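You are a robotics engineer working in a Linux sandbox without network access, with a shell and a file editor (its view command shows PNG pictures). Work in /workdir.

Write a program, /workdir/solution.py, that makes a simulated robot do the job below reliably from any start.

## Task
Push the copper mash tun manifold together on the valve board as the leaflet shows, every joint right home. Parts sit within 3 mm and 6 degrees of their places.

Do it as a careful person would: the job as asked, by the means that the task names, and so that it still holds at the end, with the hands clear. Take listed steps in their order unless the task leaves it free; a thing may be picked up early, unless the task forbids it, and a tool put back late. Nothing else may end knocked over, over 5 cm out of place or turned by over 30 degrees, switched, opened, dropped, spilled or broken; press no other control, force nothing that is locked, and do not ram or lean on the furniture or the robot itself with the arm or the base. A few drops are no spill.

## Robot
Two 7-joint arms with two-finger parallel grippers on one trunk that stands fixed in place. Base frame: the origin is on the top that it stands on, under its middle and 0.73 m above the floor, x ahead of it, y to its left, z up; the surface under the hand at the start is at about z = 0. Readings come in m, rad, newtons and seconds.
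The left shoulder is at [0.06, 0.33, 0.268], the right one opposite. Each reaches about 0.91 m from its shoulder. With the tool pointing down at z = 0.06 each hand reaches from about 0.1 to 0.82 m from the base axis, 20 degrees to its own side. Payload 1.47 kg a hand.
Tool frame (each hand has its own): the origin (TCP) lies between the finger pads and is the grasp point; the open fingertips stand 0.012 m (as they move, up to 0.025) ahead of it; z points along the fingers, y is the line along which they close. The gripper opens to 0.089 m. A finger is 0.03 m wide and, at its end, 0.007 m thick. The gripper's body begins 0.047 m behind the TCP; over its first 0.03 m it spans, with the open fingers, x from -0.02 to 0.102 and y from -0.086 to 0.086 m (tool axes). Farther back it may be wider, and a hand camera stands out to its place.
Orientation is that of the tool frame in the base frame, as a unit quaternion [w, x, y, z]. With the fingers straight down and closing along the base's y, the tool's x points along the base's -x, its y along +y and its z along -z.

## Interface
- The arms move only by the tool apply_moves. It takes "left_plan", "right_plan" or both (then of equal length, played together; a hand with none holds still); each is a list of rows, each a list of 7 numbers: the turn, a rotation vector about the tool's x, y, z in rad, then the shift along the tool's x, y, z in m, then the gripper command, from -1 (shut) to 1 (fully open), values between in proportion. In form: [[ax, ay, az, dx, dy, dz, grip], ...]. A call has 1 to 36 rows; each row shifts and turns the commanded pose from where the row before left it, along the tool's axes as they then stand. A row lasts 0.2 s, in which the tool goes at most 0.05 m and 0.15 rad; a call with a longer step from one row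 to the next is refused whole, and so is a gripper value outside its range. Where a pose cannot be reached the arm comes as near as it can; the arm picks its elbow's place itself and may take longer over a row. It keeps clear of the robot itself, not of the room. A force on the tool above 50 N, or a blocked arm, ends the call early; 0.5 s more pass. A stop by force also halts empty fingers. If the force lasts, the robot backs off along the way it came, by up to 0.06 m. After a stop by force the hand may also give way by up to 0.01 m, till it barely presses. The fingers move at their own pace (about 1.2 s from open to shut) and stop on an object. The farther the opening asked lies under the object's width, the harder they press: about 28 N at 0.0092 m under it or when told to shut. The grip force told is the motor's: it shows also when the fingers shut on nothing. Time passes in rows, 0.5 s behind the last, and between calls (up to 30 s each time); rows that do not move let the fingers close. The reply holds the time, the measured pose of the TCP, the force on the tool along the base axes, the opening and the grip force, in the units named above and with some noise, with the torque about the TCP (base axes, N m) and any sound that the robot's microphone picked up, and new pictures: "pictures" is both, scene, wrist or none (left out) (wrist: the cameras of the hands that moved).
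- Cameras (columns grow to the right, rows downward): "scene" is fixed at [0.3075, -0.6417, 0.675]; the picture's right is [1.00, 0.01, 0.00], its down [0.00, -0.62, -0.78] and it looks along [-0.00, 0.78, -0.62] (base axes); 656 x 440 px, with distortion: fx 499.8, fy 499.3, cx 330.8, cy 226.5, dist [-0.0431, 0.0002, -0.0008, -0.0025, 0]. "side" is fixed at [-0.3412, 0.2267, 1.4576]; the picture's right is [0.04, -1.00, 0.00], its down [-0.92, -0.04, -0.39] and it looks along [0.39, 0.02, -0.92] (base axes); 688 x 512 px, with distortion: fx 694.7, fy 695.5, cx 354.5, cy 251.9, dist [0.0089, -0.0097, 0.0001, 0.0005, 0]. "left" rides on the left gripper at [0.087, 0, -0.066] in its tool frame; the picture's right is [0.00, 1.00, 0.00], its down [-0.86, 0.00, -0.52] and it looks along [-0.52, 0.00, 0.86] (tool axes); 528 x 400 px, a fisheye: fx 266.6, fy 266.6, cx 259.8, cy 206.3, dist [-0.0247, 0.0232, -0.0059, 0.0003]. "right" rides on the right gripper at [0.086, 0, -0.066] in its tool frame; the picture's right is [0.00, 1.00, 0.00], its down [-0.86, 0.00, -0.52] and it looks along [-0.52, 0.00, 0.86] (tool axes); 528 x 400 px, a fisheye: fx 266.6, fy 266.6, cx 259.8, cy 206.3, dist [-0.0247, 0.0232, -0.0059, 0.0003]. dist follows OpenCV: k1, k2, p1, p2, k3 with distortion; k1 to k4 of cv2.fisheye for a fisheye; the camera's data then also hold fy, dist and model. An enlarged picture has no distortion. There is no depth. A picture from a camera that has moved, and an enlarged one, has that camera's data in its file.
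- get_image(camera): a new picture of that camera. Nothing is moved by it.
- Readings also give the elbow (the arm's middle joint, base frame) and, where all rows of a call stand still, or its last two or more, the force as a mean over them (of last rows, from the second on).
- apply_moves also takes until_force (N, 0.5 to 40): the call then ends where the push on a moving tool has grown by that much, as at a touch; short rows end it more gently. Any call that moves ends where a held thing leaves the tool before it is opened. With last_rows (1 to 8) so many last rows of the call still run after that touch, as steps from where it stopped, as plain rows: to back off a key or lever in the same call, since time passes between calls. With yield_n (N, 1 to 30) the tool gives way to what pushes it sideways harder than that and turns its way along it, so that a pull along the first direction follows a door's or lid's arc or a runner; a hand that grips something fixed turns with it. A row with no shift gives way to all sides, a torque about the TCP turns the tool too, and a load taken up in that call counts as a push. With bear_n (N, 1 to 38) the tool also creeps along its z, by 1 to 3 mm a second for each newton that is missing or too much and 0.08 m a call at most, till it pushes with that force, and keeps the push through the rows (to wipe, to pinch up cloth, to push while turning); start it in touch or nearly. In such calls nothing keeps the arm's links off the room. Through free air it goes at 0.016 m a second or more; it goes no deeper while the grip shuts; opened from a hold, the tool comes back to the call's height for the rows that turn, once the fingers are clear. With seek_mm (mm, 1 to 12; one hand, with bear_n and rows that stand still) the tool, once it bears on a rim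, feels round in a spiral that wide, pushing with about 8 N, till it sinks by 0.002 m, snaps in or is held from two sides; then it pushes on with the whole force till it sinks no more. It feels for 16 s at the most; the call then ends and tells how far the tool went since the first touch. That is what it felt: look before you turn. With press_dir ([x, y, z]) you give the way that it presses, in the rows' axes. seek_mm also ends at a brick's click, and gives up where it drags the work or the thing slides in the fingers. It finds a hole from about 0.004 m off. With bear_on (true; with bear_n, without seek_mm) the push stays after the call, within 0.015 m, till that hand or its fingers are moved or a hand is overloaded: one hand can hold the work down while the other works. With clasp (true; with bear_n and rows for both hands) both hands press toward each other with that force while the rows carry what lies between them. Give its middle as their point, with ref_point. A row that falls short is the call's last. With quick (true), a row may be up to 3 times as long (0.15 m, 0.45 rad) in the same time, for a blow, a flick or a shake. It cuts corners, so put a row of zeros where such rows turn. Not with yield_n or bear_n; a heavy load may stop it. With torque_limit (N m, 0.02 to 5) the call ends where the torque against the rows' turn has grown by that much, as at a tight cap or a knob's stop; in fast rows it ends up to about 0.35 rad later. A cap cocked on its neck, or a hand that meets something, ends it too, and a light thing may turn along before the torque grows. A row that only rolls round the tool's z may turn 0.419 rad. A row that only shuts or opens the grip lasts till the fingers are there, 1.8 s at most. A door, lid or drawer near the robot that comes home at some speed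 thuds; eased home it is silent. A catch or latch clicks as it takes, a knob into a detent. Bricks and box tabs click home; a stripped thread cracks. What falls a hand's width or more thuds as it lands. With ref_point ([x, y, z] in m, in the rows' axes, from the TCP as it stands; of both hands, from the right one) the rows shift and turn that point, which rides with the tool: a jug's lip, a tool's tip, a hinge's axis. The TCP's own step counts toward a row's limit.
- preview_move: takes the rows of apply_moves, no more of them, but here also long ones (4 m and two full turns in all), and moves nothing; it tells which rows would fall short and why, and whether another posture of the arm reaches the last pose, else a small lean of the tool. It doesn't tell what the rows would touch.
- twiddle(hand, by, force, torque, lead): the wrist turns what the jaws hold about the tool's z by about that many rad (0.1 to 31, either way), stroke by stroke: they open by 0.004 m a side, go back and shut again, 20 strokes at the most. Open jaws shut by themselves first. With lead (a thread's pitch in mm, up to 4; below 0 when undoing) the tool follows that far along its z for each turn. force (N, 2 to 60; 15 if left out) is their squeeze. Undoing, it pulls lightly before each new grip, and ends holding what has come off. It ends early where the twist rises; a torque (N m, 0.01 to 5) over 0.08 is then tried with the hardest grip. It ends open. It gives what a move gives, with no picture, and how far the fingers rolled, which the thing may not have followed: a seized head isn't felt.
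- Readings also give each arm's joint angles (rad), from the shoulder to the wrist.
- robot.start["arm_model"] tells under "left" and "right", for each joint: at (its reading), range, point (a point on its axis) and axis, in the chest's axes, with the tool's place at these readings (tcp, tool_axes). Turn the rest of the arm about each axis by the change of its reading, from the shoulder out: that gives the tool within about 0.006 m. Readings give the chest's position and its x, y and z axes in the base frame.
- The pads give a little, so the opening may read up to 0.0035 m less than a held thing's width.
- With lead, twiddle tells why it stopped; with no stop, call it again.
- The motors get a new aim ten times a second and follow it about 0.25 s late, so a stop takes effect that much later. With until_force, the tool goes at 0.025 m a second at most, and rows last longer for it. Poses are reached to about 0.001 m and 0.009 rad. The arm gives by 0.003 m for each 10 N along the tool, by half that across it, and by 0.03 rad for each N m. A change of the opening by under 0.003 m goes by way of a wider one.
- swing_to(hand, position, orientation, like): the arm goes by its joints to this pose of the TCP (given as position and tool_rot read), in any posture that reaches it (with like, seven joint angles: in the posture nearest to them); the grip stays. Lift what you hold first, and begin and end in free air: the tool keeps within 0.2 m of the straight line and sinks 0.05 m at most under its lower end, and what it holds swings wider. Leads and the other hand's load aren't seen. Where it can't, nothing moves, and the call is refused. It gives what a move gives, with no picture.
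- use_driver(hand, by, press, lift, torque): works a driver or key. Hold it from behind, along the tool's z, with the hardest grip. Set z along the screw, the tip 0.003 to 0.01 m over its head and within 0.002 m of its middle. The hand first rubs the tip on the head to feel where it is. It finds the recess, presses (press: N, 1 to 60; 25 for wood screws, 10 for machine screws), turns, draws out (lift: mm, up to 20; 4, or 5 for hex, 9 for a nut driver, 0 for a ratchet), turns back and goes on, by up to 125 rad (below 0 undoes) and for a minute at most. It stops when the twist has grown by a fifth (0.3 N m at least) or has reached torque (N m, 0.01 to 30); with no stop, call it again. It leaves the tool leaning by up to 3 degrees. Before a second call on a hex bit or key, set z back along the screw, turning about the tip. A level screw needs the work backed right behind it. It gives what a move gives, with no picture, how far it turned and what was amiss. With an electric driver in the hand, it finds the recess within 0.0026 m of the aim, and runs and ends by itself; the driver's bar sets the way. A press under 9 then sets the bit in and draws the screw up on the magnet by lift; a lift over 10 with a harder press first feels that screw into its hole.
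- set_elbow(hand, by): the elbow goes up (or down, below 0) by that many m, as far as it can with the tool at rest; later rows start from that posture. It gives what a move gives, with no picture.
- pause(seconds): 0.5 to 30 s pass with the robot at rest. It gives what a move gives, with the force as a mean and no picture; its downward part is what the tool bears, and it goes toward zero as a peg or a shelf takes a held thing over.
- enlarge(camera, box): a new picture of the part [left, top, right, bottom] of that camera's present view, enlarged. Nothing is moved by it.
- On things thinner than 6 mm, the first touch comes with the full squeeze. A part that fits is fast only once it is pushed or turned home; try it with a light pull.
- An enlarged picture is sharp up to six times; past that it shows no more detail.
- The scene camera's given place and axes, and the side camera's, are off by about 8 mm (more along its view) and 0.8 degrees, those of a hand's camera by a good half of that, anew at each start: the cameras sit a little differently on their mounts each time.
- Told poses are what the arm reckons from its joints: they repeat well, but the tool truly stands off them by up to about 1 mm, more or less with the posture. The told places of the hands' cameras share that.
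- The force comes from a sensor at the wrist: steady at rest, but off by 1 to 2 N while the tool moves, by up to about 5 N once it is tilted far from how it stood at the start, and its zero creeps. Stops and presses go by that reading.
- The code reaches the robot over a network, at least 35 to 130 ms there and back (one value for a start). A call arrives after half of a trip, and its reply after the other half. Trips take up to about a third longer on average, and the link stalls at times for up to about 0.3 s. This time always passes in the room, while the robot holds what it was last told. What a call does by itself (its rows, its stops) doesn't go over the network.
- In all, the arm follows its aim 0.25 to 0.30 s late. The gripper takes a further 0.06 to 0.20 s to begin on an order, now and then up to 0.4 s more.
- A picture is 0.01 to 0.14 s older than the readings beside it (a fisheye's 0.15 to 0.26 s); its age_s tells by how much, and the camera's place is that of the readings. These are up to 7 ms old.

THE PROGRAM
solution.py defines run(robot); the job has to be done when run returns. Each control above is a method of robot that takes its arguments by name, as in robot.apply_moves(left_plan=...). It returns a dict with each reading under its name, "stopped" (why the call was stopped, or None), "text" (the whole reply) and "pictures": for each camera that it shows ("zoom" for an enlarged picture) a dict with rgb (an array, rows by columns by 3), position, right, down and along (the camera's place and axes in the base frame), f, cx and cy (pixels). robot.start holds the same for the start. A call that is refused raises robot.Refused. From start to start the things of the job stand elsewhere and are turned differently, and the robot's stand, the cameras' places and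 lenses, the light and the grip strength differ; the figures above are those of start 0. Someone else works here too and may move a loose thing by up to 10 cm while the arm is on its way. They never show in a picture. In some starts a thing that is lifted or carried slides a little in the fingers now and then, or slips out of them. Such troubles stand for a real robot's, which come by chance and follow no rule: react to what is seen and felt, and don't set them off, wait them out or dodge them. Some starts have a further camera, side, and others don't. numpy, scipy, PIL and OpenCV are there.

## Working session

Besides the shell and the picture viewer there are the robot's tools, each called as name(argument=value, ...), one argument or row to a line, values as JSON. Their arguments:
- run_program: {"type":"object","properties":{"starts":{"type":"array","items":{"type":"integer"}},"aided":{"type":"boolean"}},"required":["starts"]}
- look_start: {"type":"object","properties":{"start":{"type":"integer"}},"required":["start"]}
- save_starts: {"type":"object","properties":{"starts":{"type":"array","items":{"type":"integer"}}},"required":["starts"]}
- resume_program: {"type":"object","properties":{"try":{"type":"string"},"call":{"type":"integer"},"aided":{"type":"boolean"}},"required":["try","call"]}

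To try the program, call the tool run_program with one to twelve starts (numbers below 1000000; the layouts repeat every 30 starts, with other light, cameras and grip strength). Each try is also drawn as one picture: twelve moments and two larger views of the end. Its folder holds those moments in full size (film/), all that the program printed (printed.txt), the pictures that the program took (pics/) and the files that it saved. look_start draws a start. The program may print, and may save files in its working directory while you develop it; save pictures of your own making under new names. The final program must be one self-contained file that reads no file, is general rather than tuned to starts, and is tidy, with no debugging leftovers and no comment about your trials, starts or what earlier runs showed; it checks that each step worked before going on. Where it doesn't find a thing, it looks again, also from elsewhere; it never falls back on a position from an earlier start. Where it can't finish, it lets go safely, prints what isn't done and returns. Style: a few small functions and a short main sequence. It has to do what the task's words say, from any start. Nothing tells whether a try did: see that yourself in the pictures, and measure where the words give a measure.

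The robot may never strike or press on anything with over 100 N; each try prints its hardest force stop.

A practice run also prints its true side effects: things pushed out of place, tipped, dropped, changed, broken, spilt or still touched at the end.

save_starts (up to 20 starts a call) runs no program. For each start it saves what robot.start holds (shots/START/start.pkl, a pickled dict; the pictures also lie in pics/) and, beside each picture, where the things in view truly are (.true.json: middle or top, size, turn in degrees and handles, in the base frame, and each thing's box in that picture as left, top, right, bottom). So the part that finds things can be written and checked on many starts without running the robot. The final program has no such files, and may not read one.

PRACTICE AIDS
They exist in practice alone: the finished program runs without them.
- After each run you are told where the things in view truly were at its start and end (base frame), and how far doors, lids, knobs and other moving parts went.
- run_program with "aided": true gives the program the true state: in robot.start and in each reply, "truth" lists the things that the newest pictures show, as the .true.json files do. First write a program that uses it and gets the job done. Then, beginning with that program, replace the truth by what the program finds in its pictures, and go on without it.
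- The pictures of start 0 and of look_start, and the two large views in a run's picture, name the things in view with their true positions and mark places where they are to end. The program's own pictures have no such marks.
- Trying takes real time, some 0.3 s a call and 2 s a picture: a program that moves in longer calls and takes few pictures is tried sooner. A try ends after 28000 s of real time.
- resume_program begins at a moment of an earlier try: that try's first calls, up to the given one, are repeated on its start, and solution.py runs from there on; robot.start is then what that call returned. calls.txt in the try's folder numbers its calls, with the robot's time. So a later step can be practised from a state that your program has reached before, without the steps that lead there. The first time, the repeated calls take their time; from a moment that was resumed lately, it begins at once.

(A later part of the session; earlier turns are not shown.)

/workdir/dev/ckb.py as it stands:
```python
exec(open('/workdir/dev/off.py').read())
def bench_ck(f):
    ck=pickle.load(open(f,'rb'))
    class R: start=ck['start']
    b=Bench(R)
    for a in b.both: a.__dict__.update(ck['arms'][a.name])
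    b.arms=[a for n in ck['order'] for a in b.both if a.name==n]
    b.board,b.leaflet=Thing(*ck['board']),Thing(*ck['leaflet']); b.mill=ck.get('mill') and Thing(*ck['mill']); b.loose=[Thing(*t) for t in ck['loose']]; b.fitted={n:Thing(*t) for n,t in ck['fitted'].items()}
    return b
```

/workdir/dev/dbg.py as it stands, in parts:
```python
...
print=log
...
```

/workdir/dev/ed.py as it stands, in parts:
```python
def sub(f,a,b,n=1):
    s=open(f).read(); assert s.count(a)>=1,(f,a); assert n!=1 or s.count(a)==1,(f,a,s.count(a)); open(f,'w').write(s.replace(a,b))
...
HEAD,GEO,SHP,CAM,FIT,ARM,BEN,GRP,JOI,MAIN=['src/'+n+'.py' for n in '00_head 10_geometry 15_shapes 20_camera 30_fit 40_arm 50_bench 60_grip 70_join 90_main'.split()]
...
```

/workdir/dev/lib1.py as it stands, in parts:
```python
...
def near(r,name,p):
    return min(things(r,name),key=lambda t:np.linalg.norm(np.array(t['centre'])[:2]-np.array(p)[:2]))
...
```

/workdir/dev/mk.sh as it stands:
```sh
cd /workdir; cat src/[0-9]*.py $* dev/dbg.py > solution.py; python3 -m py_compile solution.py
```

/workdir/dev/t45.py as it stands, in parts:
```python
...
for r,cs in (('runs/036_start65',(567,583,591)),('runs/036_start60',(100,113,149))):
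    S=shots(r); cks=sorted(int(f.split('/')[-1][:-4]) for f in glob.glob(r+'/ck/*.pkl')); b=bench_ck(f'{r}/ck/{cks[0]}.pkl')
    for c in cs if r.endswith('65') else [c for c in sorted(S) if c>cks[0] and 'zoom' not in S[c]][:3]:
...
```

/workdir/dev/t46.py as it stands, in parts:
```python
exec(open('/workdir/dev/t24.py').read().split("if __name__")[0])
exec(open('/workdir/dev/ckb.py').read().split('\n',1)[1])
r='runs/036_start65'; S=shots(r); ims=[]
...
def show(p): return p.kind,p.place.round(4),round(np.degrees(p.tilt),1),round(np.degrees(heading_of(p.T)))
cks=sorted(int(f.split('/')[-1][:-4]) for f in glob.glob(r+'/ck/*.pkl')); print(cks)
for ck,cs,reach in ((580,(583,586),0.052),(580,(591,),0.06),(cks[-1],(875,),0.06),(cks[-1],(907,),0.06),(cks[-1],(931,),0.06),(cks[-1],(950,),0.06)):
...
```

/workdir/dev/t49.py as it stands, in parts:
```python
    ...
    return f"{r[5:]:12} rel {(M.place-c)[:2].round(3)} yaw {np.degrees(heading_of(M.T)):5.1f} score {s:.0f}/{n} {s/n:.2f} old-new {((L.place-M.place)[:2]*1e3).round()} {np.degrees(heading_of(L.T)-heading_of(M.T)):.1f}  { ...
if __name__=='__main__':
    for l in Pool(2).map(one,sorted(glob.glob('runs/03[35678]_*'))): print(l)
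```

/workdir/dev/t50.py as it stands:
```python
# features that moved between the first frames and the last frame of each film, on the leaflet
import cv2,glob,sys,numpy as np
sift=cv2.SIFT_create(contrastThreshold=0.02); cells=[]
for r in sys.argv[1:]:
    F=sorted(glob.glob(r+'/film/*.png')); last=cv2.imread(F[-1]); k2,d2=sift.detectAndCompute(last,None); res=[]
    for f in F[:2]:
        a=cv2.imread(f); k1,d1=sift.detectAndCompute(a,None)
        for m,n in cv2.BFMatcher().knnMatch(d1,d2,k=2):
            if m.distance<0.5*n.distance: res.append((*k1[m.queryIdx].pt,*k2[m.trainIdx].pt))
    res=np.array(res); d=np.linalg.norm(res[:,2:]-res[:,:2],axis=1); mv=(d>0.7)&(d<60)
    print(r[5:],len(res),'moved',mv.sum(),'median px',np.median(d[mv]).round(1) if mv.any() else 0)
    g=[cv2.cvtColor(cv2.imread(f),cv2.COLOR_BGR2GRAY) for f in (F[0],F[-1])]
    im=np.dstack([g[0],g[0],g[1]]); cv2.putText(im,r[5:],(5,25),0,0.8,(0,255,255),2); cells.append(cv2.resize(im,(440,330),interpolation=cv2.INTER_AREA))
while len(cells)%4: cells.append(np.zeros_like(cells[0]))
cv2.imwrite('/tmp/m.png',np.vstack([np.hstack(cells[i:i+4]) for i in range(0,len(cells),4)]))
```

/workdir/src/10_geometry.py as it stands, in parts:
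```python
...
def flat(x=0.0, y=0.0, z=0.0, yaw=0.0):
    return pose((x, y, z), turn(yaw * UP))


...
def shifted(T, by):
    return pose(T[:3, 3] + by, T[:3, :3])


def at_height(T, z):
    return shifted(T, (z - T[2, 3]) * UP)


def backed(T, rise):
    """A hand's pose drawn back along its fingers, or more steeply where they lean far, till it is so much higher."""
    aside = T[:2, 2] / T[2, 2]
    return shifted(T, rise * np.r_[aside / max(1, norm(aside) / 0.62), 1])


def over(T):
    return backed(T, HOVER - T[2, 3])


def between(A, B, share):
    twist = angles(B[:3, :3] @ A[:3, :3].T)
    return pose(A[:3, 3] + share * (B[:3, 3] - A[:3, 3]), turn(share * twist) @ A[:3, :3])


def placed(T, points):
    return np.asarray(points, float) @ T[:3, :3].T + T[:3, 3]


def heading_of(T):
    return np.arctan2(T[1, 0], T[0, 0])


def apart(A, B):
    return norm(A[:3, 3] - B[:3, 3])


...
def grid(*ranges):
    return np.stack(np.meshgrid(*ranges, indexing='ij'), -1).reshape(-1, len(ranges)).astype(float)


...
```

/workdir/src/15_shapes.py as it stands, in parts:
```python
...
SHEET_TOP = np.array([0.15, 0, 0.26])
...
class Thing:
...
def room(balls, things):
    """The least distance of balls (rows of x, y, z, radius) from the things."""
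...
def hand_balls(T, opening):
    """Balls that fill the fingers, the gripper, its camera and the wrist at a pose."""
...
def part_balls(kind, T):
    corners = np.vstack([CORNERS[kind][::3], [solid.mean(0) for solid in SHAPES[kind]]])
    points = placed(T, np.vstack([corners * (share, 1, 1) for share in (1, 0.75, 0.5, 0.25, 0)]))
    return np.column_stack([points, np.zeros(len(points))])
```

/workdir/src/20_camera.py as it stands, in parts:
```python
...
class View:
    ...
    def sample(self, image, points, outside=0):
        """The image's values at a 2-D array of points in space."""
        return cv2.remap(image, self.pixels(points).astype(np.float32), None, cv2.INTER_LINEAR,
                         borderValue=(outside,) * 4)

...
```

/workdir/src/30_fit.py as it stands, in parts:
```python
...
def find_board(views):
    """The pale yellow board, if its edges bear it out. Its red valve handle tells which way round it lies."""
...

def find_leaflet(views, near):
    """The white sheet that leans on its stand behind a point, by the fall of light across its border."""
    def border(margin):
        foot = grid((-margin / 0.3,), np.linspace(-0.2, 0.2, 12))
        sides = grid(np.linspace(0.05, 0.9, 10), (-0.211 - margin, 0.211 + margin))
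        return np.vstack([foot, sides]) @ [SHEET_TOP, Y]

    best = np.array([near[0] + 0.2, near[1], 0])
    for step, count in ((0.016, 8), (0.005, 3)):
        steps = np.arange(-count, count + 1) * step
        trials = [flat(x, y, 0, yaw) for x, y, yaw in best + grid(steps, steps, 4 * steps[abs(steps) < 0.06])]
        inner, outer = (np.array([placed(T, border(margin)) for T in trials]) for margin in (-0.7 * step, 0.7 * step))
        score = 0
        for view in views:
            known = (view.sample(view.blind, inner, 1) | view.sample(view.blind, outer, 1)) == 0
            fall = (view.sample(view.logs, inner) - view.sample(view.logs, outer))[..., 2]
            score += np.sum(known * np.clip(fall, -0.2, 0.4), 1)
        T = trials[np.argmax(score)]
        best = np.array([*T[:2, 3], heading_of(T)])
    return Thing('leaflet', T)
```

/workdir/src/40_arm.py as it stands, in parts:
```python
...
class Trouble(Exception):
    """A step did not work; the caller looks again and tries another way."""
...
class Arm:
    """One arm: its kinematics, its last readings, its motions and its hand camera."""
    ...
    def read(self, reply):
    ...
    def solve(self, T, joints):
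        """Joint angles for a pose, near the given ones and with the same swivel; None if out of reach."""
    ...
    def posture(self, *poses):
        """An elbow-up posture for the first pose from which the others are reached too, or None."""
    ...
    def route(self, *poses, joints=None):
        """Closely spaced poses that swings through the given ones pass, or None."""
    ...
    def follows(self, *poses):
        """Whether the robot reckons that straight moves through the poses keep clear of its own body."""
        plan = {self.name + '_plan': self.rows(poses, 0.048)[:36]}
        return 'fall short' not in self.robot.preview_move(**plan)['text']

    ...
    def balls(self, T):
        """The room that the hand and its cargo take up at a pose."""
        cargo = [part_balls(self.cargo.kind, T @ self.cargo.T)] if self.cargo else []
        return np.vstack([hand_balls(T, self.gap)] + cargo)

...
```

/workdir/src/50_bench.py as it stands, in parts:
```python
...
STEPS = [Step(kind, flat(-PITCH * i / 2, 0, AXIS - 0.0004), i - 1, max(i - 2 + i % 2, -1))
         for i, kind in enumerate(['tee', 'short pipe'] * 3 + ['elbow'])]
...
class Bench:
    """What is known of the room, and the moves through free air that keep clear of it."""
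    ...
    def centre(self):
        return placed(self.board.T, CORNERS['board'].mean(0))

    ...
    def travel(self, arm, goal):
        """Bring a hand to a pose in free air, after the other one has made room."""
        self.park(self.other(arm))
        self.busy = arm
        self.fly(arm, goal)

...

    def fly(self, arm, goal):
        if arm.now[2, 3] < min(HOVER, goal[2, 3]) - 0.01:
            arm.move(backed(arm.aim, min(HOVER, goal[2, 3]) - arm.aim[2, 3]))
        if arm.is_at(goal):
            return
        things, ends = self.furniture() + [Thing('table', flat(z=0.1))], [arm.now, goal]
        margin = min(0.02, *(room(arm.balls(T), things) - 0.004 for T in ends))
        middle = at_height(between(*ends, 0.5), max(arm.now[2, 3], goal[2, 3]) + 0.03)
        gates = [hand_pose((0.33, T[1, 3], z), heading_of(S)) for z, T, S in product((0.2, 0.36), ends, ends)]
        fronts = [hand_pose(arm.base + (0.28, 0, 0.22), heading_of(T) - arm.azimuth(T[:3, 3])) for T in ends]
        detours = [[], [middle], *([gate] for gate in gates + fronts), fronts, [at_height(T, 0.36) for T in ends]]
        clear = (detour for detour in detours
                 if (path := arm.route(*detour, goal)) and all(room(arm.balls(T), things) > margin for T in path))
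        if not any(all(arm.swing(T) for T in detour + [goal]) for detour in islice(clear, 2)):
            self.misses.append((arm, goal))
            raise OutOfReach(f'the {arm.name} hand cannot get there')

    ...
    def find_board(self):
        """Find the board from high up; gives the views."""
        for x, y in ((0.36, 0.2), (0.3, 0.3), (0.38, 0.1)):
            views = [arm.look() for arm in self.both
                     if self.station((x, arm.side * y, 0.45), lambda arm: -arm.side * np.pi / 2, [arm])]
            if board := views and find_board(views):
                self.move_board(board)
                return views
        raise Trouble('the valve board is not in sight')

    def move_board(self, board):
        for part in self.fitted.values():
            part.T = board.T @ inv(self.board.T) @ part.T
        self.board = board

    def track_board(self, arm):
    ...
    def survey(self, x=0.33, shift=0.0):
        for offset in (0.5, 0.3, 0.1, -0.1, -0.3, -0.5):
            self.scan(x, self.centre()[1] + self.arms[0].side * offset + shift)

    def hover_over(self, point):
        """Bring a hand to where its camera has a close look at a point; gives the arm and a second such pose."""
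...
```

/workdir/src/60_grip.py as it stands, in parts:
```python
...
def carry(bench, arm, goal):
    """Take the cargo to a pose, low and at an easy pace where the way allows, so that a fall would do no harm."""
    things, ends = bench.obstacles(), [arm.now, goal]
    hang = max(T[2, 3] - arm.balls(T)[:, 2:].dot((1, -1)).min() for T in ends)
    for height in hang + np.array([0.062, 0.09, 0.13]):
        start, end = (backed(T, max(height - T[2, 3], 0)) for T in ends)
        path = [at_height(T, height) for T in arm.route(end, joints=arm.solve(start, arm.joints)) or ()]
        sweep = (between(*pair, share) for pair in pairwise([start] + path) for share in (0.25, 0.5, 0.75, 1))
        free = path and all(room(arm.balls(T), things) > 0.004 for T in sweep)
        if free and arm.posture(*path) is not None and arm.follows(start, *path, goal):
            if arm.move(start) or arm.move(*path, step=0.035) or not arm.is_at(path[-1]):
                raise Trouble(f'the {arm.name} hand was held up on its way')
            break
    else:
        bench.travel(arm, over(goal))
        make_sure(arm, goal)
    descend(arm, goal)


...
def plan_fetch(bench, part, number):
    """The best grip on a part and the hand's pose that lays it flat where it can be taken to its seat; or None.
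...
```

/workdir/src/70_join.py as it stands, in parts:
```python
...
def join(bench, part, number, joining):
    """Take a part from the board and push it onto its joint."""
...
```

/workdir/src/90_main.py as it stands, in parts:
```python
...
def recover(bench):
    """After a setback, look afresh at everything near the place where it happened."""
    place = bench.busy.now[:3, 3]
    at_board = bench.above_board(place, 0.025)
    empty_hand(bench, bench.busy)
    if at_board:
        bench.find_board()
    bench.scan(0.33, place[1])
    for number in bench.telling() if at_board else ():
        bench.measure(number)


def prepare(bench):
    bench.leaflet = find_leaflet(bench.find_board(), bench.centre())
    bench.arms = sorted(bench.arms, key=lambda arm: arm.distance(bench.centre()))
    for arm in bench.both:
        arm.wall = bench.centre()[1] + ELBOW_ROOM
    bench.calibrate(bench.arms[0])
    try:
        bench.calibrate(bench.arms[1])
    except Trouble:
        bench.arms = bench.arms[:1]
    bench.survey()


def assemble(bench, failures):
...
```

```bash
cd /workdir && cat dev/ed.py && cat > dev/e60.py <<'E'
exec(open('/workdir/dev/ed.py').read())
s=open(FIT).read(); i=s.index('def find_leaflet'); 
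open(FIT,'w').write(s[:i]+'''def find_leaflet(views, near):
    """The white sheet that leans on its stand behind a point, and the share of its border where the light falls off."""
    def border(margin):
        foot = grid((-margin / norm(SHEET_TOP),), np.linspace(-0.2, 0.2, 12))
        sides = grid(np.linspace(0.05, 0.9, 10), (-0.211 - margin, 0.211 + margin))
        return np.vstack([foot, sides]) @ [SHEET_TOP, Y]

    def best_at(yaw, places, margin):
        inner, outer = (places[:, None] + placed(flat(yaw=yaw), border(side * margin)) for side in (-1, 1))
        score = seen = 0
        for view in views:
            known = (view.sample(view.blind, inner, 1) | view.sample(view.blind, outer, 1)) == 0
            fall = (view.sample(view.logs, inner) - view.sample(view.logs, outer))[..., 2]
            score, seen = score + np.sum(known * np.clip(fall / 0.4, -0.5, 1), 1), seen + known.sum(1)
        best = np.argmax(score)
        return score[best], seen[best], flat(*places[best], yaw)

    T = flat(near[0] + 0.21, near[1])
    for step, count, margin in ((0.008, 18, 0.011), (0.003, 4, 0.006)):
        steps = np.arange(-count, count + 1) * step
        places, yaws = T[:3, 3] + grid(steps, steps, [0]), heading_of(T) + 4 * steps[abs(steps) < 0.07]
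        score, seen, T = max((best_at(yaw, places, margin) for yaw in yaws), key=lambda trial: trial[0])
    return Thing('leaflet', T), score / max(seen, 16)

''')
sub(GEO,'''def placed(T, points):''','''def swept(path):
    """A path with three more poses between each two."""
    return path[:1] + [between(*pair, share) for pair in pairwise(path) for share in (0.25, 0.5, 0.75, 1)]


def placed(T, points):''')
sub(BEN,'''        """Find the board from high up; gives the views."""
        for x, y in''','''        """Find the board and the leaflet behind it from high up, and from further places while in doubt."""
        surest = 0.5
        for x, y in''')
sub(BEN,'''                self.move_board(board)
                return views
        raise Trouble('the valve board is not in sight')
''','''                self.move_board(board)
                leaflet, share = find_leaflet(views, self.centre())
                if share > surest:
                    self.leaflet, surest = leaflet, share
            if surest > 0.8:
                break
        if surest == 0.5:
            raise Trouble('the valve board and its leaflet are not both in sight')
''')
sub(BEN,'''    def fly(self, arm, goal):
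''','''    def spares_leaflet(self, arm, path):
        """Whether a hand keeps well off the leaflet, whose corners catch, but for where it nears a closer end."""
        def free(T):
            return room(arm.balls(T), [self.leaflet])

        ends = [(T, free(T) - 0.003) for T in (path[0], path[-1])]
        return all(free(T) > min(0.025, *(least + 0.15 * apart(T, end) for end, least in ends)) for T in swept(path))

    def corner_gate(self, T):
        """The pose before the leaflet's corner by way of which a hand gets to or from a pose beside it."""
        x, y, _ = placed(inv(self.leaflet.T), T[:3, 3])
        return shifted(T, self.leaflet.T[:3, :2] @ (min(-0.1 - x, 0), np.copysign(0.05, y)))

    def fly(self, arm, goal):
''')
sub(BEN,'''        clear = (detour for detour in detours
                 if (path := arm.route(*detour, goal)) and all(room(arm.balls(T), things) > margin for T in path))
''','''        detours += [[self.corner_gate(T)] for T in ends if self.leaflet]
        clear = (detour for roomy, detour in product((True, False), detours)
                 if (path := arm.route(*detour, goal)) and all(room(arm.balls(T), things) > margin for T in path)
                 and roomy == (not self.leaflet or self.spares_leaflet(arm, [arm.now] + path)))
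''')
sub(GRP,'''    for height in hang + np.array([0.062, 0.09, 0.13]):
        start, end = (backed(T, max(height - T[2, 3], 0)) for T in ends)
        path = [at_height(T, height) for T in arm.route(end, joints=arm.solve(start, arm.joints)) or ()]
        sweep = (between(*pair, share) for pair in pairwise([start] + path) for share in (0.25, 0.5, 0.75, 1))
        free = path and all(room(arm.balls(T), things) > 0.004 for T in sweep)
        if free and arm.posture(*path) is not None and arm.follows(start, *path, goal):
''','''    for height, detour in product(hang + np.array([0.062, 0.09, 0.13]), (0, 1)):
        start, end = (backed(T, max(height - T[2, 3], 0)) for T in ends)
        gates = detour * [bench.corner_gate(max(start, end, key=lambda T: T[0, 3]))]
        path = [at_height(T, height) for T in arm.route(*gates, end, joints=arm.solve(start, arm.joints)) or ()]
        if (path and all(room(arm.balls(T), things) > 0.004 for T in swept([start] + path)[1:])
                and bench.spares_leaflet(arm, [start] + path)
                and arm.posture(*path) is not None and arm.follows(start, *path, goal)):
''')
sub(MAIN,'''    bench.leaflet = find_leaflet(bench.find_board(), bench.centre())
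''','''    bench.find_board()
''')
sub(MAIN,'''        bench.arms = bench.arms[:1]
    bench.survey()
''','''        bench.arms = bench.arms[:1]
    bench.find_board()          # again, now that the cameras are known
    bench.survey()
''')
E
python3 dev/e60.py && sh dev/mk.sh && awk 'length>120' src/*.py; tail -c 200 src/30_fit.py | cat -A | tail -4; head -c 100 src/40_arm.py | cat -A | head -3; tail -c 100 src_bak8/30_fit.py | cat -A | tail -3
```

```text
def sub(f,a,b,n=1):
    s=open(f).read(); assert s.count(a)>=1,(f,a); assert n!=1 or s.count(a)==1,(f,a,s.count(a)); open(f,'w').write(s.replace(a,b))
def cut(f,start,end,new):
    s=open(f).read(); i=s.index(start); j=s.index(end,i+1) if end else len(s); open(f,'w').write(s[:i]+new+s[j:])
HEAD,GEO,SHP,CAM,FIT,ARM,BEN,GRP,JOI,MAIN=['src/'+n+'.py' for n in '00_head 10_geometry 15_shapes 20_camera 30_fit 40_arm 50_bench 60_grip 70_join 90_main'.split()]
DBG='dev/dbg.py'
ng_of(T) + 4 * steps[abs(steps) < 0.07]$
        score, seen, T = max((best_at(yaw, places, margin) for yaw in yaws), key=lambda trial: trial[0])$
    return Thing('leaflet', T), score / max(seen, 16)$
$
$
$
# ---------------------------------------------------------------- arms$
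p.argmax(score)]$
        best = np.array([*T[:2, 3], heading_of(T)])$
    return Thing('leaflet', T)$
```

```bash
cd /workdir && cat > dev/e61.py <<'E'
exec(open('/workdir/dev/ed.py').read())
s=open(FIT).read(); open(FIT,'w').write(s.rstrip('\n')+'\n')
sub(BEN,"        surest = 0.5\n","        surest = 0\n")
sub(BEN,"                if share > surest:\n","                if share > max(surest, 0.5):\n")
sub(BEN,"        if surest == 0.5:\n","        if not surest:\n")
E
python3 dev/e61.py; cat > dev/t52.py <<'E'
# mock robot: which way do the swings and carries take for parts near the leaflet?
exec(open('/workdir/dev/ckb.py').read())
from multiprocessing import Pool
LOG=[]
def put(arm,T):
    q=arm.posture(T); q=arm.solve(T,arm.joints) if q is None else q
    arm.now=arm.aim=T; arm.joints=arm.joints if q is None else q
def clear(b,arm,path): return min(room(arm.balls(T),[b.leaflet]) for T in swept(path))
def one(r):
    cks=sorted(int(f.split('/')[-1][:-4]) for f in glob.glob(r+'/ck/*.pkl')); b=bench_ck(f'{r}/ck/{cks[0]}.pkl'); out=[]
    def move(arm,*poses,**k):
        if len(poses)>1: LOG.append(f'low{len(poses)}:{clear(b,arm,[arm.now,*poses])*1e3:.0f}')
        put(arm,poses[-1]); return False
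    def swing(arm,T):
        LOG.append(f'sw:{clear(b,arm,[arm.now]+arm.route(T))*1e3:.0f}'); put(arm,T); return True
    Arm.move,Arm.swing,Arm.follows=move,swing,lambda *a:True
    cg=Bench.corner_gate
    for part in list(b.loose):
        if room(part_balls(part.kind,part.T)+(0,0,0,0.1),[b.leaflet])>0.0: continue
        n=[s.kind for s in STEPS].index(part.kind); LOG.clear(); t=time.time()
        try:
            for a in b.both: a.cargo=None; a.gap=0.05
            b.hover_over(b.centre()); LOG.clear()
            b.hover_over(part.place); LOG.append('|')
            way=plan_fetch(b,part,n)
            if not way: out.append(f'  {part.kind} no plan'); continue
            hold,T=way; arm=hold.arm; b.travel(arm,over(hold.T)); LOG.append(f'| grip {room(hand_balls(hold.T,hold.opening),[b.leaflet])*1e3:.0f} |')
            put(arm,backed(hold.T,0.02)); arm.cargo=Thing(part.kind,inv(hold.T)@part.T); arm.gap=hold.width; b.loose.remove(part); t=time.time()
            try: carry(b,arm,backed(T,0.015))
            finally: b.loose.append(part)
        except Trouble as e: LOG.append(str(e))
        out.append(f"  {part.kind:12} {placed(inv(b.leaflet.T),part.place)[:2].round(3)} {' '.join(LOG)} {time.time()-t:.1f}s")
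    return r[5:]+'\n'+'\n'.join(out)
if __name__=='__main__':
    for l in Pool(2).map(one,sorted(glob.glob('runs/03[56]_*'))): print(l)
E
timeout 560 python3 dev/t52.py
```

```text
035_start11
  drilled pipe [-0.109  0.273] sw:30 | | grip 30 | low3:30 0.0s
  tee          [ 0.082 -0.298] sw:30 sw:30 sw:30 | sw:30 | grip 30 | low32:30 0.3s
  tee          [-0.125 -0.232] sw:30 | sw:30 | grip 30 | low12:30 0.1s
035_start12
  drilled pipe [-0.153  0.253] sw:30 | sw:30 | grip 30 | low4:30 0.0s
  elbow        [-0.046 -0.245] sw:30 | sw:30 | grip 30 | low32:30 0.3s
035_start13
  tee          [ 0.009 -0.282] sw:30 sw:30 | sw:30 | grip 26 | low24:30 0.3s
  stop end     [-0.042  0.284] sw:30 | sw:30 | grip 30 | low19:30 0.1s
035_start14
  drilled pipe [-0.122  0.319] sw:30 | sw:30 | grip 30 | low6:30 0.0s
  drilled pipe [-0.122  0.267] sw:30 | sw:30 | grip 30 | low26:30 0.2s
  stop end     [0.006 0.303] sw:30 | sw:30 sw:30 | grip 23 | low37:27 0.4s
  tee          [ 0.093 -0.277] sw:30 sw:30 sw:19 | sw:19 sw:11 | grip 9 | low13:9 0.1s
035_start15
  tee          [-0.037 -0.312] sw:30 | sw:30 | grip 30 | low10:29 0.1s
  elbow        [-0.136 -0.285] sw:30 | sw:30 | grip 30 | low18:30 0.2s
  short pipe   [ 0.072 -0.249] sw:30 sw:15 | sw:15 | grip 11 | low19:29 0.2s
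  drilled pipe [-0.101  0.26 ] sw:30 | sw:30 | grip 30 | low6:30 0.0s
  drilled pipe [-0.098  0.311] sw:30 | | grip 30 | low7:30 0.1s
  stop end     [0.012 0.299] sw:30 | sw:30 sw:30 | grip 29 | low37:27 0.3s
035_start17
  drilled pipe [-0.096  0.321] sw:30 | | grip 30 | low18:30 0.2s
  drilled pipe [-0.099  0.269] sw:30 | sw:30 | grip 30 | low6:30 0.1s
  tee          [-0.026 -0.296] sw:30 sw:30 | sw:30 | grip 28 | low40:30 0.6s
035_start18
  stop end     [-0.072  0.293] sw:30 | sw:30 | grip 30 | low10:30 0.1s
035_start19
  drilled pipe [-0.165  0.15 ] sw:30 | sw:30 | grip 30 | low4:30 0.0s
  stop end     [-0.045  0.231] sw:30 | sw:30 | grip 19 | low10:30 0.1s
  stop end     [-0.057  0.068] sw:30 | sw:30 | grip 16 | low19:30 0.2s
035_start33
  drilled pipe [-0.036  0.28 ] sw:30 | sw:30 | grip 30 | low20:30 0.2s
  tee          [ 0.084 -0.251] sw:30 sw:16 | sw:15 sw:30 | grip 13 | low28:26 0.6s
  tee          [-0.141 -0.261] sw:30 | sw:30 sw:30 | grip 30 | low41:30 0.5s
035_start34
  drilled pipe [-0.153  0.234] sw:30 | | grip 30 | low19:30 0.3s
  drilled pipe [-0.157  0.285] sw:30 | sw:30 | grip 30 | low18:30 0.1s
  short pipe   [-0.025 -0.299] sw:30 | sw:30 sw:30 | grip 30 | low16:30 0.1s
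035_start36
  short pipe   [-0.093 -0.31 ] sw:30 | sw:30 | grip 30 | low21:30 0.1s
  drilled pipe [-0.109  0.198] sw:30 | sw:30 | grip 30 | low6:30 0.1s
  drilled pipe [-0.151  0.247] sw:30 | sw:30 | grip 30 | low7:30 0.1s
  drilled pipe [-0.157  0.298] sw:30 | sw:30 | grip 30 | low8:30 0.1s
035_start8
  short pipe   [ 0.022 -0.283] sw:30 sw:30 | sw:30 | grip 25 | low29:30 0.3s
  short pipe   [-0.101 -0.304] sw:30 | sw:30 | grip 30 | low9:30 0.1s
  drilled pipe no plan
  stop end     [-0.042  0.255] sw:30 | sw:30 | grip 24 | low21:30 0.5s
036_start60
  drilled pipe [-0.128  0.274] sw:30 | | grip 30 | low27:30 0.2s
  drilled pipe [-0.124  0.326] sw:30 | | grip 30 | low6:30 0.0s
  stop end     [-0.002  0.259] sw:30 | sw:30 | grip 9 | low8:26 0.1s
036_start61
  drilled pipe [-0.155  0.245] sw:30 | sw:30 | grip 30 | low4:30 0.0s
  short pipe   [-0.055 -0.256] sw:30 | sw:30 | grip 30 | low26:30 0.2s
036_start62
  drilled pipe [-0.1    0.254] sw:30 | sw:30 | grip 30 | low6:30 0.1s
  short pipe   [-0.052 -0.265] sw:30 | sw:30 | grip 30 | low27:30 0.2s
036_start63
  drilled pipe [-0.031  0.282] sw:30 | sw:30 | grip 30 | low20:30 0.2s
  tee          [ 0.089 -0.249] sw:30 sw:16 | sw:16 sw:20 | grip 11 | low32:11 0.4s
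  tee          [-0.135 -0.259] sw:30 | sw:30 sw:30 | grip 30 | low41:30 0.4s
036_start64
  drilled pipe [-0.156  0.238] sw:30 | | grip 30 | low7:30 0.1s
  drilled pipe [-0.159  0.29 ] sw:30 | | grip 30 | low8:30 0.1s
  short pipe   [-0.04  -0.296] sw:30 | sw:30 sw:30 | grip 30 | low39:30 0.6s
036_start65
  drilled pipe [-0.141  0.319] sw:30 | sw:30 | grip 30 | low4:30 0.0s
  stop end     [-0.012  0.314] sw:30 | sw:30 | grip 30 | low7:30 0.1s
  tee          [-0.017 -0.316] sw:30 | sw:30 sw:30 | grip 30 | low26:30 0.4s
036_start66
  short pipe   [-0.094 -0.304] sw:30 | sw:30 | grip 30 | low21:30 0.1s
  drilled pipe [-0.11   0.204] sw:30 | sw:30 | grip 30 | low6:30 0.0s
  drilled pipe [-0.152  0.252] sw:30 | sw:30 | grip 30 | low7:30 0.1s
  drilled pipe [-0.158  0.303] sw:30 | sw:30 | grip 30 | low8:30 0.1s
036_start67
  drilled pipe [-0.155  0.291] sw:30 | | grip 30 | low5:30 0.0s
  stop end     [-0.028  0.277] sw:30 | sw:30 | grip 30 | low6:30 0.1s
  tee          [-0.052 -0.257] sw:30 sw:30 | sw:30 | grip 24 | low25:29 0.4s
036_start68
  short pipe   [ 0.022 -0.287] sw:30 sw:30 | sw:30 | grip 28 | low28:30 0.2s
  short pipe   [-0.101 -0.305] sw:30 | sw:30 | grip 30 | low20:30 0.1s
  drilled pipe no plan
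  stop end     [-0.031  0.252] sw:30 | sw:30 | grip 17 | low20:30 0.2s
036_start69
  drilled pipe [-0.097  0.321] sw:30 | sw:30 | grip 30 | low7:30 0.1s
  tee          [ 0.007 -0.307] sw:30 sw:30 | sw:30 | grip 30 | low23:30 0.2s
  short pipe   [-0.053 -0.218] sw:30 | sw:30 sw:30 | grip 29 | low29:30 0.2s
036_start70
  drilled pipe [-0.166  0.292] sw:30 | | grip 30 | low6:30 0.1s
  drilled pipe [-0.047  0.38 ] sw:30 | sw:30 | grip 30 | low32:30 0.3s
  tee          [-0.092 -0.263] sw:30 sw:30 | sw:30 | grip 30 | low21:30 0.2s
036_start76
  drilled pipe [-0.13   0.247] sw:30 | | grip 30 | low7:30 0.1s
  drilled pipe [-0.131  0.195] sw:30 | sw:30 | grip 30 | low8:30 0.1s
  drilled pipe [-0.129  0.299] sw:30 | sw:30 | grip 30 | low30:30 0.2s
  tee          [-0.018 -0.297] sw:30 | sw:30 | grip 30 | low22:30 0.4s
```

```bash
cd /workdir && sh dev/mk.sh
```

```text
(no output)
```

run_program(
  starts=[20,71,73,15,50,51,56,58],
  aided=true,
)

```text
start 20: the program ran to its end; ended at 1928 s after 1436 calls; force stops 0; side effects: none; picture: runs/039_start20/film.png
truly, at the start (base frame, m): valve board middle [0.346, -0.055, 0.028], turned -90.0 degrees; drilled pipe middle [0.226, 0.231, 0.02], turned 79.0 degrees; stop end middle [0.194, 0.287, 0.014], turned -1.0 degrees; drilled pipe middle [0.55, 0.354, 0.011], turned 22.0 degrees; stop end middle [0.279, 0.295, 0.023], turned -173.0 degrees; drilled pipe middle [0.307, 0.48, 0.011], turned -139.0 degrees; stop end middle [0.475, 0.482, 0.014], turned -71.0 degrees; drilled pipe middle [0.388, 0.201, 0.02], turned -90.0 degrees; stop end middle [0.151, 0.14, 0.014], turned 155.0 degrees; copper tee middle [0.326, -0.336, 0.023], turned 77.0 degrees; short pipe middle [0.401, -0.274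, 0.011], turned 0.0 degrees; copper tee middle [0.361, -0.483, 0.023], turned -43.0 degrees; short pipe middle [0.145, -0.091, 0.011], turned -100.0 degrees; copper tee middle [0.608, -0.372, 0.014], turned -57.0 degrees; short pipe middle [0.506, -0.41, 0.011], turned -120.0 degrees; copper elbow middle [0.244, -0.493, 0.023], turned 36.0 degrees
truly, at the end (base frame, m): valve board middle [0.346, -0.055, 0.028], turned -90.0 degrees; drilled pipe middle [0.336, -0.075, 0.03], turned -90.0 degrees; stop end middle [0.267, -0.15, 0.031], turned -90.0 degrees; drilled pipe middle [0.336, -0.15, 0.03], turned 90.0 degrees; stop end middle [0.267, -0.075, 0.031], turned -90.0 degrees; drilled pipe middle [0.336, -0.226, 0.03], turned 90.0 degrees; stop end middle [0.266, -0.226, 0.031], turned -90.0 degrees; drilled pipe middle [0.337, 0.0, 0.03], turned 90.0 degrees; stop end middle [0.267, -0.001, 0.031], turned -90.0 degrees; copper tee middle [0.417, 0.0, 0.031], turned -90.0 degrees; short pipe middle [0.426, -0.188, 0.03], turned -90.0 degrees; copper tee middle [0.417, -0.15, 0.031], turned -90.0 degrees; short pipe middle [0.426, -0.037, 0.03], turned -90.0 degrees; copper tee middle [0.417, -0.075, 0.031], turned -90.0 degrees; short pipe middle [0.426, -0.113, 0.03], turned -91.0 degrees; copper elbow middle [0.417, -0.218, 0.031], turned -90.0 degrees

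start 71: the program ran to its end; ended at 1806 s after 1225 calls; force stops 0; side effects: none; picture: runs/039_start71/film.png
truly, at the start (base frame, m): valve board middle [0.351, 0.158, 0.028], turned -87.0 degrees; drilled pipe middle [0.273, 0.641, 0.016], turned 177.0 degrees; stop end middle [0.176, 0.288, 0.014], turned 108.0 degrees; drilled pipe middle [0.353, 0.531, 0.02], turned 82.0 degrees; stop end middle [0.101, 0.422, 0.014], turned -17.0 degrees; drilled pipe middle [0.392, 0.657, 0.011], turned -90.0 degrees; stop end middle [0.144, 0.509, 0.014], turned 164.0 degrees; drilled pipe middle [0.388, 0.401, 0.02], turned -90.0 degrees; stop end middle [0.278, 0.408, 0.023], turned -44.0 degrees; copper tee middle [0.407, -0.094, 0.023], turned 156.0 degrees; short pipe middle [0.51, -0.242, 0.011], turned 118.0 degrees; copper tee middle [0.135, -0.054, 0.014], turned 108.0 degrees; short pipe middle [0.312, -0.152, 0.02], turned 104.0 degrees; copper tee middle [0.62, -0.161, 0.014], turned 47.0 degrees; short pipe middle [0.322, -0.305, 0.011], turned 154.0 degrees; copper elbow middle [0.26, -0.324, 0.014], turned 150.0 degrees
truly, at the end (base frame, m): valve board middle [0.35, 0.158, 0.028], turned -86.0 degrees; drilled pipe middle [0.346, 0.063, 0.03], turned -87.0 degrees; stop end middle [0.267, 0.209, 0.031], turned -87.0 degrees; drilled pipe middle [0.34, 0.137, 0.03], turned -86.0 degrees; stop end middle [0.276, 0.058, 0.031], turned -87.0 degrees; drilled pipe middle [0.35, -0.013, 0.03], turned 93.0 degrees; stop end middle [0.28, -0.017, 0.031], turned -87.0 degrees; drilled pipe middle [0.337, 0.213, 0.03], turned 93.0 degrees; stop end middle [0.272, 0.133, 0.031], turned -86.0 degrees; copper tee middle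 [0.417, 0.217, 0.031], turned -87.0 degrees; short pipe middle [0.432, 0.106, 0.03], turned -83.0 degrees; copper tee middle [0.427, 0.067, 0.031], turned -87.0 degrees; short pipe middle [0.427, 0.181, 0.03], turned -88.0 degrees; copper tee middle [0.42, 0.143, 0.031], turned -87.0 degrees; short pipe middle [0.437, 0.03, 0.03], turned -88.0 degrees; copper elbow middle [0.43, 0.001, 0.031], turned 4.0 degrees

start 73: the program ran to its end; ended at 1955 s after 1498 calls; force stops 0; side effects: none; picture: runs/039_start73/film.png
truly, at the start (base frame, m): valve board middle [0.349, -0.167, 0.028], turned -92.0 degrees; drilled pipe middle [0.395, 0.246, 0.02], turned -86.0 degrees; stop end middle [0.206, 0.096, 0.014], turned 145.0 degrees; drilled pipe middle [0.399, 0.194, 0.02], turned -86.0 degrees; stop end middle [0.284, 0.104, 0.023], turned -158.0 degrees; drilled pipe middle [0.142, -0.125, 0.011], turned 25.0 degrees; stop end middle [0.22, 0.278, 0.014], turned -138.0 degrees; drilled pipe middle [0.441, 0.362, 0.011], turned -84.0 degrees; stop end middle [0.481, 0.07, 0.023], turned 124.0 degrees; copper tee middle [0.33, -0.495, 0.023], turned 124.0 degrees; short pipe middle [0.154, -0.267, 0.011], turned -27.0 degrees; copper tee middle [0.367, -0.573, 0.023], turned -3.0 degrees; short pipe middle [0.181, -0.509, 0.011], turned -93.0 degrees; copper tee middle [0.512, -0.503, 0.014], turned 47.0 degrees; short pipe middle [0.512, -0.604, 0.011], turned -128.0 degrees; copper elbow middle [0.165, -0.619, 0.014], turned -115.0 degrees
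truly, at the end (base frame, m): valve board middle [0.349, -0.167, 0.028], turned -92.0 degrees; drilled pipe middle [0.334, -0.262, 0.03], turned -92.0 degrees; stop end middle [0.27, -0.183, 0.031], turned -93.0 degrees; drilled pipe middle [0.34, -0.186, 0.03], turned -93.0 degrees; stop end middle [0.273, -0.109, 0.031], turned -92.0 degrees; drilled pipe middle [0.342, -0.111, 0.03], turned -92.0 degrees; stop end middle [0.262, -0.333, 0.031], turned -93.0 degrees; drilled pipe middle [0.332, -0.336, 0.03], turned 87.0 degrees; stop end middle [0.266, -0.259, 0.031], turned -92.0 degrees; copper tee middle [0.42, -0.189, 0.031], turned -93.0 degrees; short pipe middle [0.43, -0.152, 0.03], turned -92.0 degrees; copper tee middle [0.415, -0.265, 0.031], turned -92.0 degrees; short pipe middle [0.426, -0.227, 0.03], turned -97.0 degrees; copper tee middle [0.423, -0.115, 0.031], turned -92.0 degrees; short pipe middle [0.422, -0.303, 0.03], turned -91.0 degrees; copper elbow middle [0.413, -0.331, 0.031], turned -93.0 degrees

start 15: the program ran to its end; ended at 1686 s after 1262 calls; force stops 0; side effects: none; picture: runs/039_start15/film.png
truly, at the start (base frame, m): valve board middle [0.338, -0.145, 0.028], turned -89.0 degrees; drilled pipe middle [0.511, 0.322, 0.011], turned -86.0 degrees; stop end middle [0.374, 0.326, 0.014], turned -143.0 degrees; drilled pipe middle [0.119, 0.124, 0.011], turned 23.0 degrees; stop end middle [0.065, 0.133, 0.014], turned -104.0 degrees; drilled pipe middle [0.388, 0.153, 0.02], turned -90.0 degrees; stop end middle [0.221, 0.349, 0.014], turned 146.0 degrees; drilled pipe middle [0.388, 0.101, 0.02], turned -90.0 degrees; stop end middle [0.498, 0.148, 0.014], turned -139.0 degrees; copper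 tee middle [0.328, -0.571, 0.023], turned 124.0 degrees; short pipe middle [0.11, -0.573, 0.011], turned 71.0 degrees; copper tee middle [0.198, -0.512, 0.017], turned 56.0 degrees; short pipe middle [0.593, -0.396, 0.011], turned 67.0 degrees; copper tee middle [0.48, -0.461, 0.021], turned -117.0 degrees; short pipe middle [0.586, -0.577, 0.011], turned -44.0 degrees; copper elbow middle [0.394, -0.455, 0.023], turned 79.0 degrees
truly, at the end (base frame, m): valve board middle [0.338, -0.145, 0.028], turned -89.0 degrees; drilled pipe middle [0.331, -0.316, 0.03], turned -89.0 degrees; stop end middle [0.26, -0.241, 0.031], turned -89.0 degrees; drilled pipe middle [0.328, -0.24, 0.03], turned -89.0 degrees; stop end middle [0.258, -0.091, 0.031], turned -90.0 degrees; drilled pipe middle [0.327, -0.165, 0.03], turned -89.0 degrees; stop end middle [0.261, -0.317, 0.031], turned -89.0 degrees; drilled pipe middle [0.328, -0.09, 0.03], turned 91.0 degrees; stop end middle [0.259, -0.167, 0.031], turned -89.0 degrees; copper tee middle [0.41, -0.238, 0.031], turned -90.0 degrees; short pipe middle [0.419, -0.276, 0.03], turned 93.0 degrees; copper tee middle [0.408, -0.163, 0.031], turned -90.0 degrees; short pipe middle [0.417, -0.126, 0.03], turned 90.0 degrees; copper tee middle [0.408, -0.089, 0.031], turned -90.0 degrees; short pipe middle [0.418, -0.201, 0.03], turned -89.0 degrees; copper elbow middle [0.412, -0.305, 0.031], turned -89.0 degrees

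start 50: the program ran to its end; ended at 2090 s after 1623 calls; force stops 0; side effects: none; picture: runs/039_start50/film.png
truly, at the start (base frame, m): valve board middle [0.346, -0.055, 0.028], turned -90.0 degrees; drilled pipe middle [0.226, 0.231, 0.02], turned 79.0 degrees; stop end middle [0.194, 0.287, 0.014], turned -1.0 degrees; drilled pipe middle [0.55, 0.354, 0.011], turned 22.0 degrees; stop end middle [0.279, 0.295, 0.023], turned -173.0 degrees; drilled pipe middle [0.307, 0.48, 0.011], turned -139.0 degrees; stop end middle [0.475, 0.482, 0.014], turned -71.0 degrees; drilled pipe middle [0.388, 0.201, 0.02], turned -90.0 degrees; stop end middle [0.151, 0.14, 0.014], turned 155.0 degrees; copper tee middle [0.326, -0.336, 0.023], turned 77.0 degrees; short pipe middle [0.401, -0.274, 0.011], turned 0.0 degrees; copper tee middle [0.361, -0.483, 0.023], turned -43.0 degrees; short pipe middle [0.145, -0.091, 0.011], turned -100.0 degrees; copper tee middle [0.608, -0.372, 0.014], turned -57.0 degrees; short pipe middle [0.506, -0.41, 0.011], turned -120.0 degrees; copper elbow middle [0.244, -0.493, 0.023], turned 36.0 degrees
truly, at the end (base frame, m): valve board middle [0.345, -0.055, 0.028], turned -90.0 degrees; drilled pipe middle [0.334, -0.075, 0.03], turned -90.0 degrees; stop end middle [0.266, -0.075, 0.031], turned -90.0 degrees; drilled pipe middle [0.335, -0.15, 0.03], turned -90.0 degrees; stop end middle [0.267, -0.15, 0.031], turned -90.0 degrees; drilled pipe middle [0.335, -0.225, 0.03], turned -89.0 degrees; stop end middle [0.267, -0.225, 0.031], turned 90.0 degrees; drilled pipe middle [0.335, 0.0, 0.03], turned -90.0 degrees; stop end middle [0.266, 0.0, 0.031], turned -90.0 degrees; copper tee middle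 [0.416, 0.001, 0.031], turned -91.0 degrees; short pipe middle [0.424, -0.037, 0.03], turned -93.0 degrees; copper tee middle [0.416, -0.15, 0.031], turned -90.0 degrees; short pipe middle [0.424, -0.112, 0.03], turned -88.0 degrees; copper tee middle [0.415, -0.075, 0.031], turned -90.0 degrees; short pipe middle [0.424, -0.187, 0.03], turned 90.0 degrees; copper elbow middle [0.416, -0.216, 0.031], turned -90.0 degrees

start 51: the program ran to its end; ended at 2202 s after 1510 calls; force stops 0; side effects: none; picture: runs/039_start51/film.png
truly, at the start (base frame, m): valve board middle [0.271, 0.053, 0.028], turned 83.0 degrees; drilled pipe middle [0.388, 0.457, 0.02], turned -90.0 degrees; stop end middle [0.284, 0.473, 0.023], turned 60.0 degrees; drilled pipe middle [0.15, 0.495, 0.011], turned -148.0 degrees; stop end middle [0.544, 0.512, 0.014], turned 96.0 degrees; drilled pipe middle [0.388, 0.353, 0.02], turned -90.0 degrees; stop end middle [0.321, 0.409, 0.023], turned 42.0 degrees; drilled pipe middle [0.388, 0.301, 0.02], turned -90.0 degrees; stop end middle [0.481, 0.217, 0.014], turned -171.0 degrees; copper tee middle [0.087, -0.22, 0.014], turned 31.0 degrees; short pipe middle [0.515, -0.303, 0.011], turned 51.0 degrees; copper tee middle [0.334, -0.359, 0.023], turned -43.0 degrees; short pipe middle [0.595, -0.241, 0.011], turned 93.0 degrees; copper tee middle [0.44, -0.26, 0.023], turned 153.0 degrees; short pipe middle [0.419, -0.407, 0.011], turned -155.0 degrees; copper elbow middle [0.317, -0.245, 0.023], turned -88.0 degrees
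truly, at the end (base frame, m): valve board middle [0.271, 0.053, 0.028], turned 83.0 degrees; drilled pipe middle [0.292, 0.146, 0.03], turned 83.0 degrees; stop end middle [0.361, 0.138, 0.031], turned 84.0 degrees; drilled pipe middle [0.299, 0.22, 0.03], turned 83.0 degrees; stop end middle [0.369, 0.212, 0.031], turned 84.0 degrees; drilled pipe middle [0.284, 0.071, 0.03], turned 84.0 degrees; stop end middle [0.352, 0.064, 0.031], turned 83.0 degrees; drilled pipe middle [0.274, -0.002, 0.03], turned 84.0 degrees; stop end middle [0.343, -0.01, 0.031], turned 83.0 degrees; copper tee middle [0.202, 0.08, 0.031], turned 83.0 degrees; short pipe middle [0.189, 0.045, 0.03], turned 83.0 degrees; copper tee middle [0.211, 0.155, 0.031], turned 84.0 degrees; short pipe middle [0.198, 0.118, 0.03], turned -97.0 degrees; copper tee middle [0.193, 0.007, 0.031], turned 83.0 degrees; short pipe middle [0.206, 0.193, 0.03], turned -97.0 degrees; copper elbow middle [0.219, 0.22, 0.031], turned 83.0 degrees

start 56: the program ran to its end; ended at 2158 s after 1576 calls; force stops 0; side effects: none; picture: runs/039_start56/film.png
truly, at the start (base frame, m): valve board middle [0.296, 0.095, 0.028], turned -90.0 degrees; drilled pipe middle [0.338, 0.507, 0.02], turned -90.0 degrees; stop end middle [0.188, 0.308, 0.014], turned -21.0 degrees; drilled pipe middle [0.179, 0.433, 0.02], turned -174.0 degrees; stop end middle [0.103, 0.118, 0.014], turned -168.0 degrees; drilled pipe middle [0.289, 0.615, 0.011], turned -144.0 degrees; stop end middle [0.047, 0.537, 0.014], turned 128.0 degrees; drilled pipe middle [0.338, 0.351, 0.02], turned -90.0 degrees; stop end middle [0.421, 0.449, 0.023], turned -45.0 degrees; copper tee middle [0.109, -0.155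, 0.014], turned -138.0 degrees; short pipe middle [0.454, -0.217, 0.011], turned 97.0 degrees; copper tee middle [0.404, -0.295, 0.023], turned 151.0 degrees; short pipe middle [0.141, 0.03, 0.011], turned 101.0 degrees; copper tee middle [0.305, -0.195, 0.023], turned 69.0 degrees; short pipe middle [0.223, -0.327, 0.02], turned 129.0 degrees; copper elbow middle [0.231, -0.117, 0.018], turned 4.0 degrees
truly, at the end (base frame, m): valve board middle [0.296, 0.095, 0.028], turned -90.0 degrees; drilled pipe middle [0.286, 0.0, 0.03], turned -90.0 degrees; stop end middle [0.217, 0.076, 0.031], turned -180.0 degrees; drilled pipe middle [0.287, 0.075, 0.03], turned -90.0 degrees; stop end middle [0.218, 0.15, 0.031], turned -90.0 degrees; drilled pipe middle [0.286, -0.075, 0.03], turned -90.0 degrees; stop end middle [0.217, -0.075, 0.031], turned -90.0 degrees; drilled pipe middle [0.287, 0.15, 0.03], turned -90.0 degrees; stop end middle [0.218, 0.0, 0.031], turned -90.0 degrees; copper tee middle [0.367, 0.075, 0.031], turned -90.0 degrees; short pipe middle [0.376, 0.038, 0.03], turned -90.0 degrees; copper tee middle [0.367, 0.0, 0.031], turned -90.0 degrees; short pipe middle [0.376, 0.112, 0.03], turned 90.0 degrees; copper tee middle [0.367, 0.15, 0.031], turned -90.0 degrees; short pipe middle [0.375, -0.037, 0.03], turned 90.0 degrees; copper elbow middle [0.367, -0.066, 0.031], turned -90.0 degrees

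start 58: the program ran to its end; ended at 2292 s after 1745 calls; force stops 0; side effects: none; picture: runs/039_start58/film.png
truly, at the start (base frame, m): valve board middle [0.349, -0.016, 0.028], turned -91.0 degrees; drilled pipe middle [0.228, 0.376, 0.02], turned -88.0 degrees; stop end middle [0.166, 0.421, 0.014], turned -109.0 degrees; drilled pipe middle [0.389, 0.321, 0.02], turned -91.0 degrees; stop end middle [0.568, 0.373, 0.014], turned -97.0 degrees; drilled pipe middle [0.288, 0.523, 0.011], turned 100.0 degrees; stop end middle [0.192, 0.135, 0.014], turned 136.0 degrees; drilled pipe middle [0.381, 0.244, 0.02], turned -90.0 degrees; stop end middle [0.507, 0.348, 0.014], turned -120.0 degrees; copper tee middle [0.254, -0.443, 0.021], turned -156.0 degrees; short pipe middle [0.223, -0.316, 0.02], turned -134.0 degrees; copper tee middle [0.445, -0.331, 0.023], turned 82.0 degrees; short pipe middle [0.422, -0.46, 0.011], turned 92.0 degrees; copper tee middle [0.595, -0.403, 0.014], turned 0.0 degrees; short pipe middle [0.133, -0.152, 0.011], turned 145.0 degrees; copper elbow middle [0.481, -0.406, 0.02], turned 175.0 degrees
truly, at the end (base frame, m): valve board middle [0.349, -0.015, 0.028], turned -90.0 degrees; drilled pipe middle [0.338, -0.11, 0.03], turned 90.0 degrees; stop end middle [0.269, -0.109, 0.031], turned -90.0 degrees; drilled pipe middle [0.338, -0.035, 0.03], turned 90.0 degrees; stop end middle [0.268, -0.184, 0.031], turned -91.0 degrees; drilled pipe middle [0.337, -0.185, 0.03], turned 90.0 degrees; stop end middle [0.27, 0.041, 0.031], turned -91.0 degrees; drilled pipe middle [0.34, 0.04, 0.03], turned 89.0 degrees; stop end middle [0.27, -0.036, 0.031], turned -90.0 degrees; copper tee middle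 [0.418, -0.11, 0.031], turned -90.0 degrees; short pipe middle [0.428, 0.002, 0.03], turned 89.0 degrees; copper tee middle [0.42, 0.039, 0.031], turned -91.0 degrees; short pipe middle [0.427, -0.148, 0.03], turned -89.0 degrees; copper tee middle [0.419, -0.035, 0.031], turned -90.0 degrees; short pipe middle [0.427, -0.073, 0.03], turned -91.0 degrees; copper elbow middle [0.418, -0.177, 0.031], turned -92.0 degrees
```

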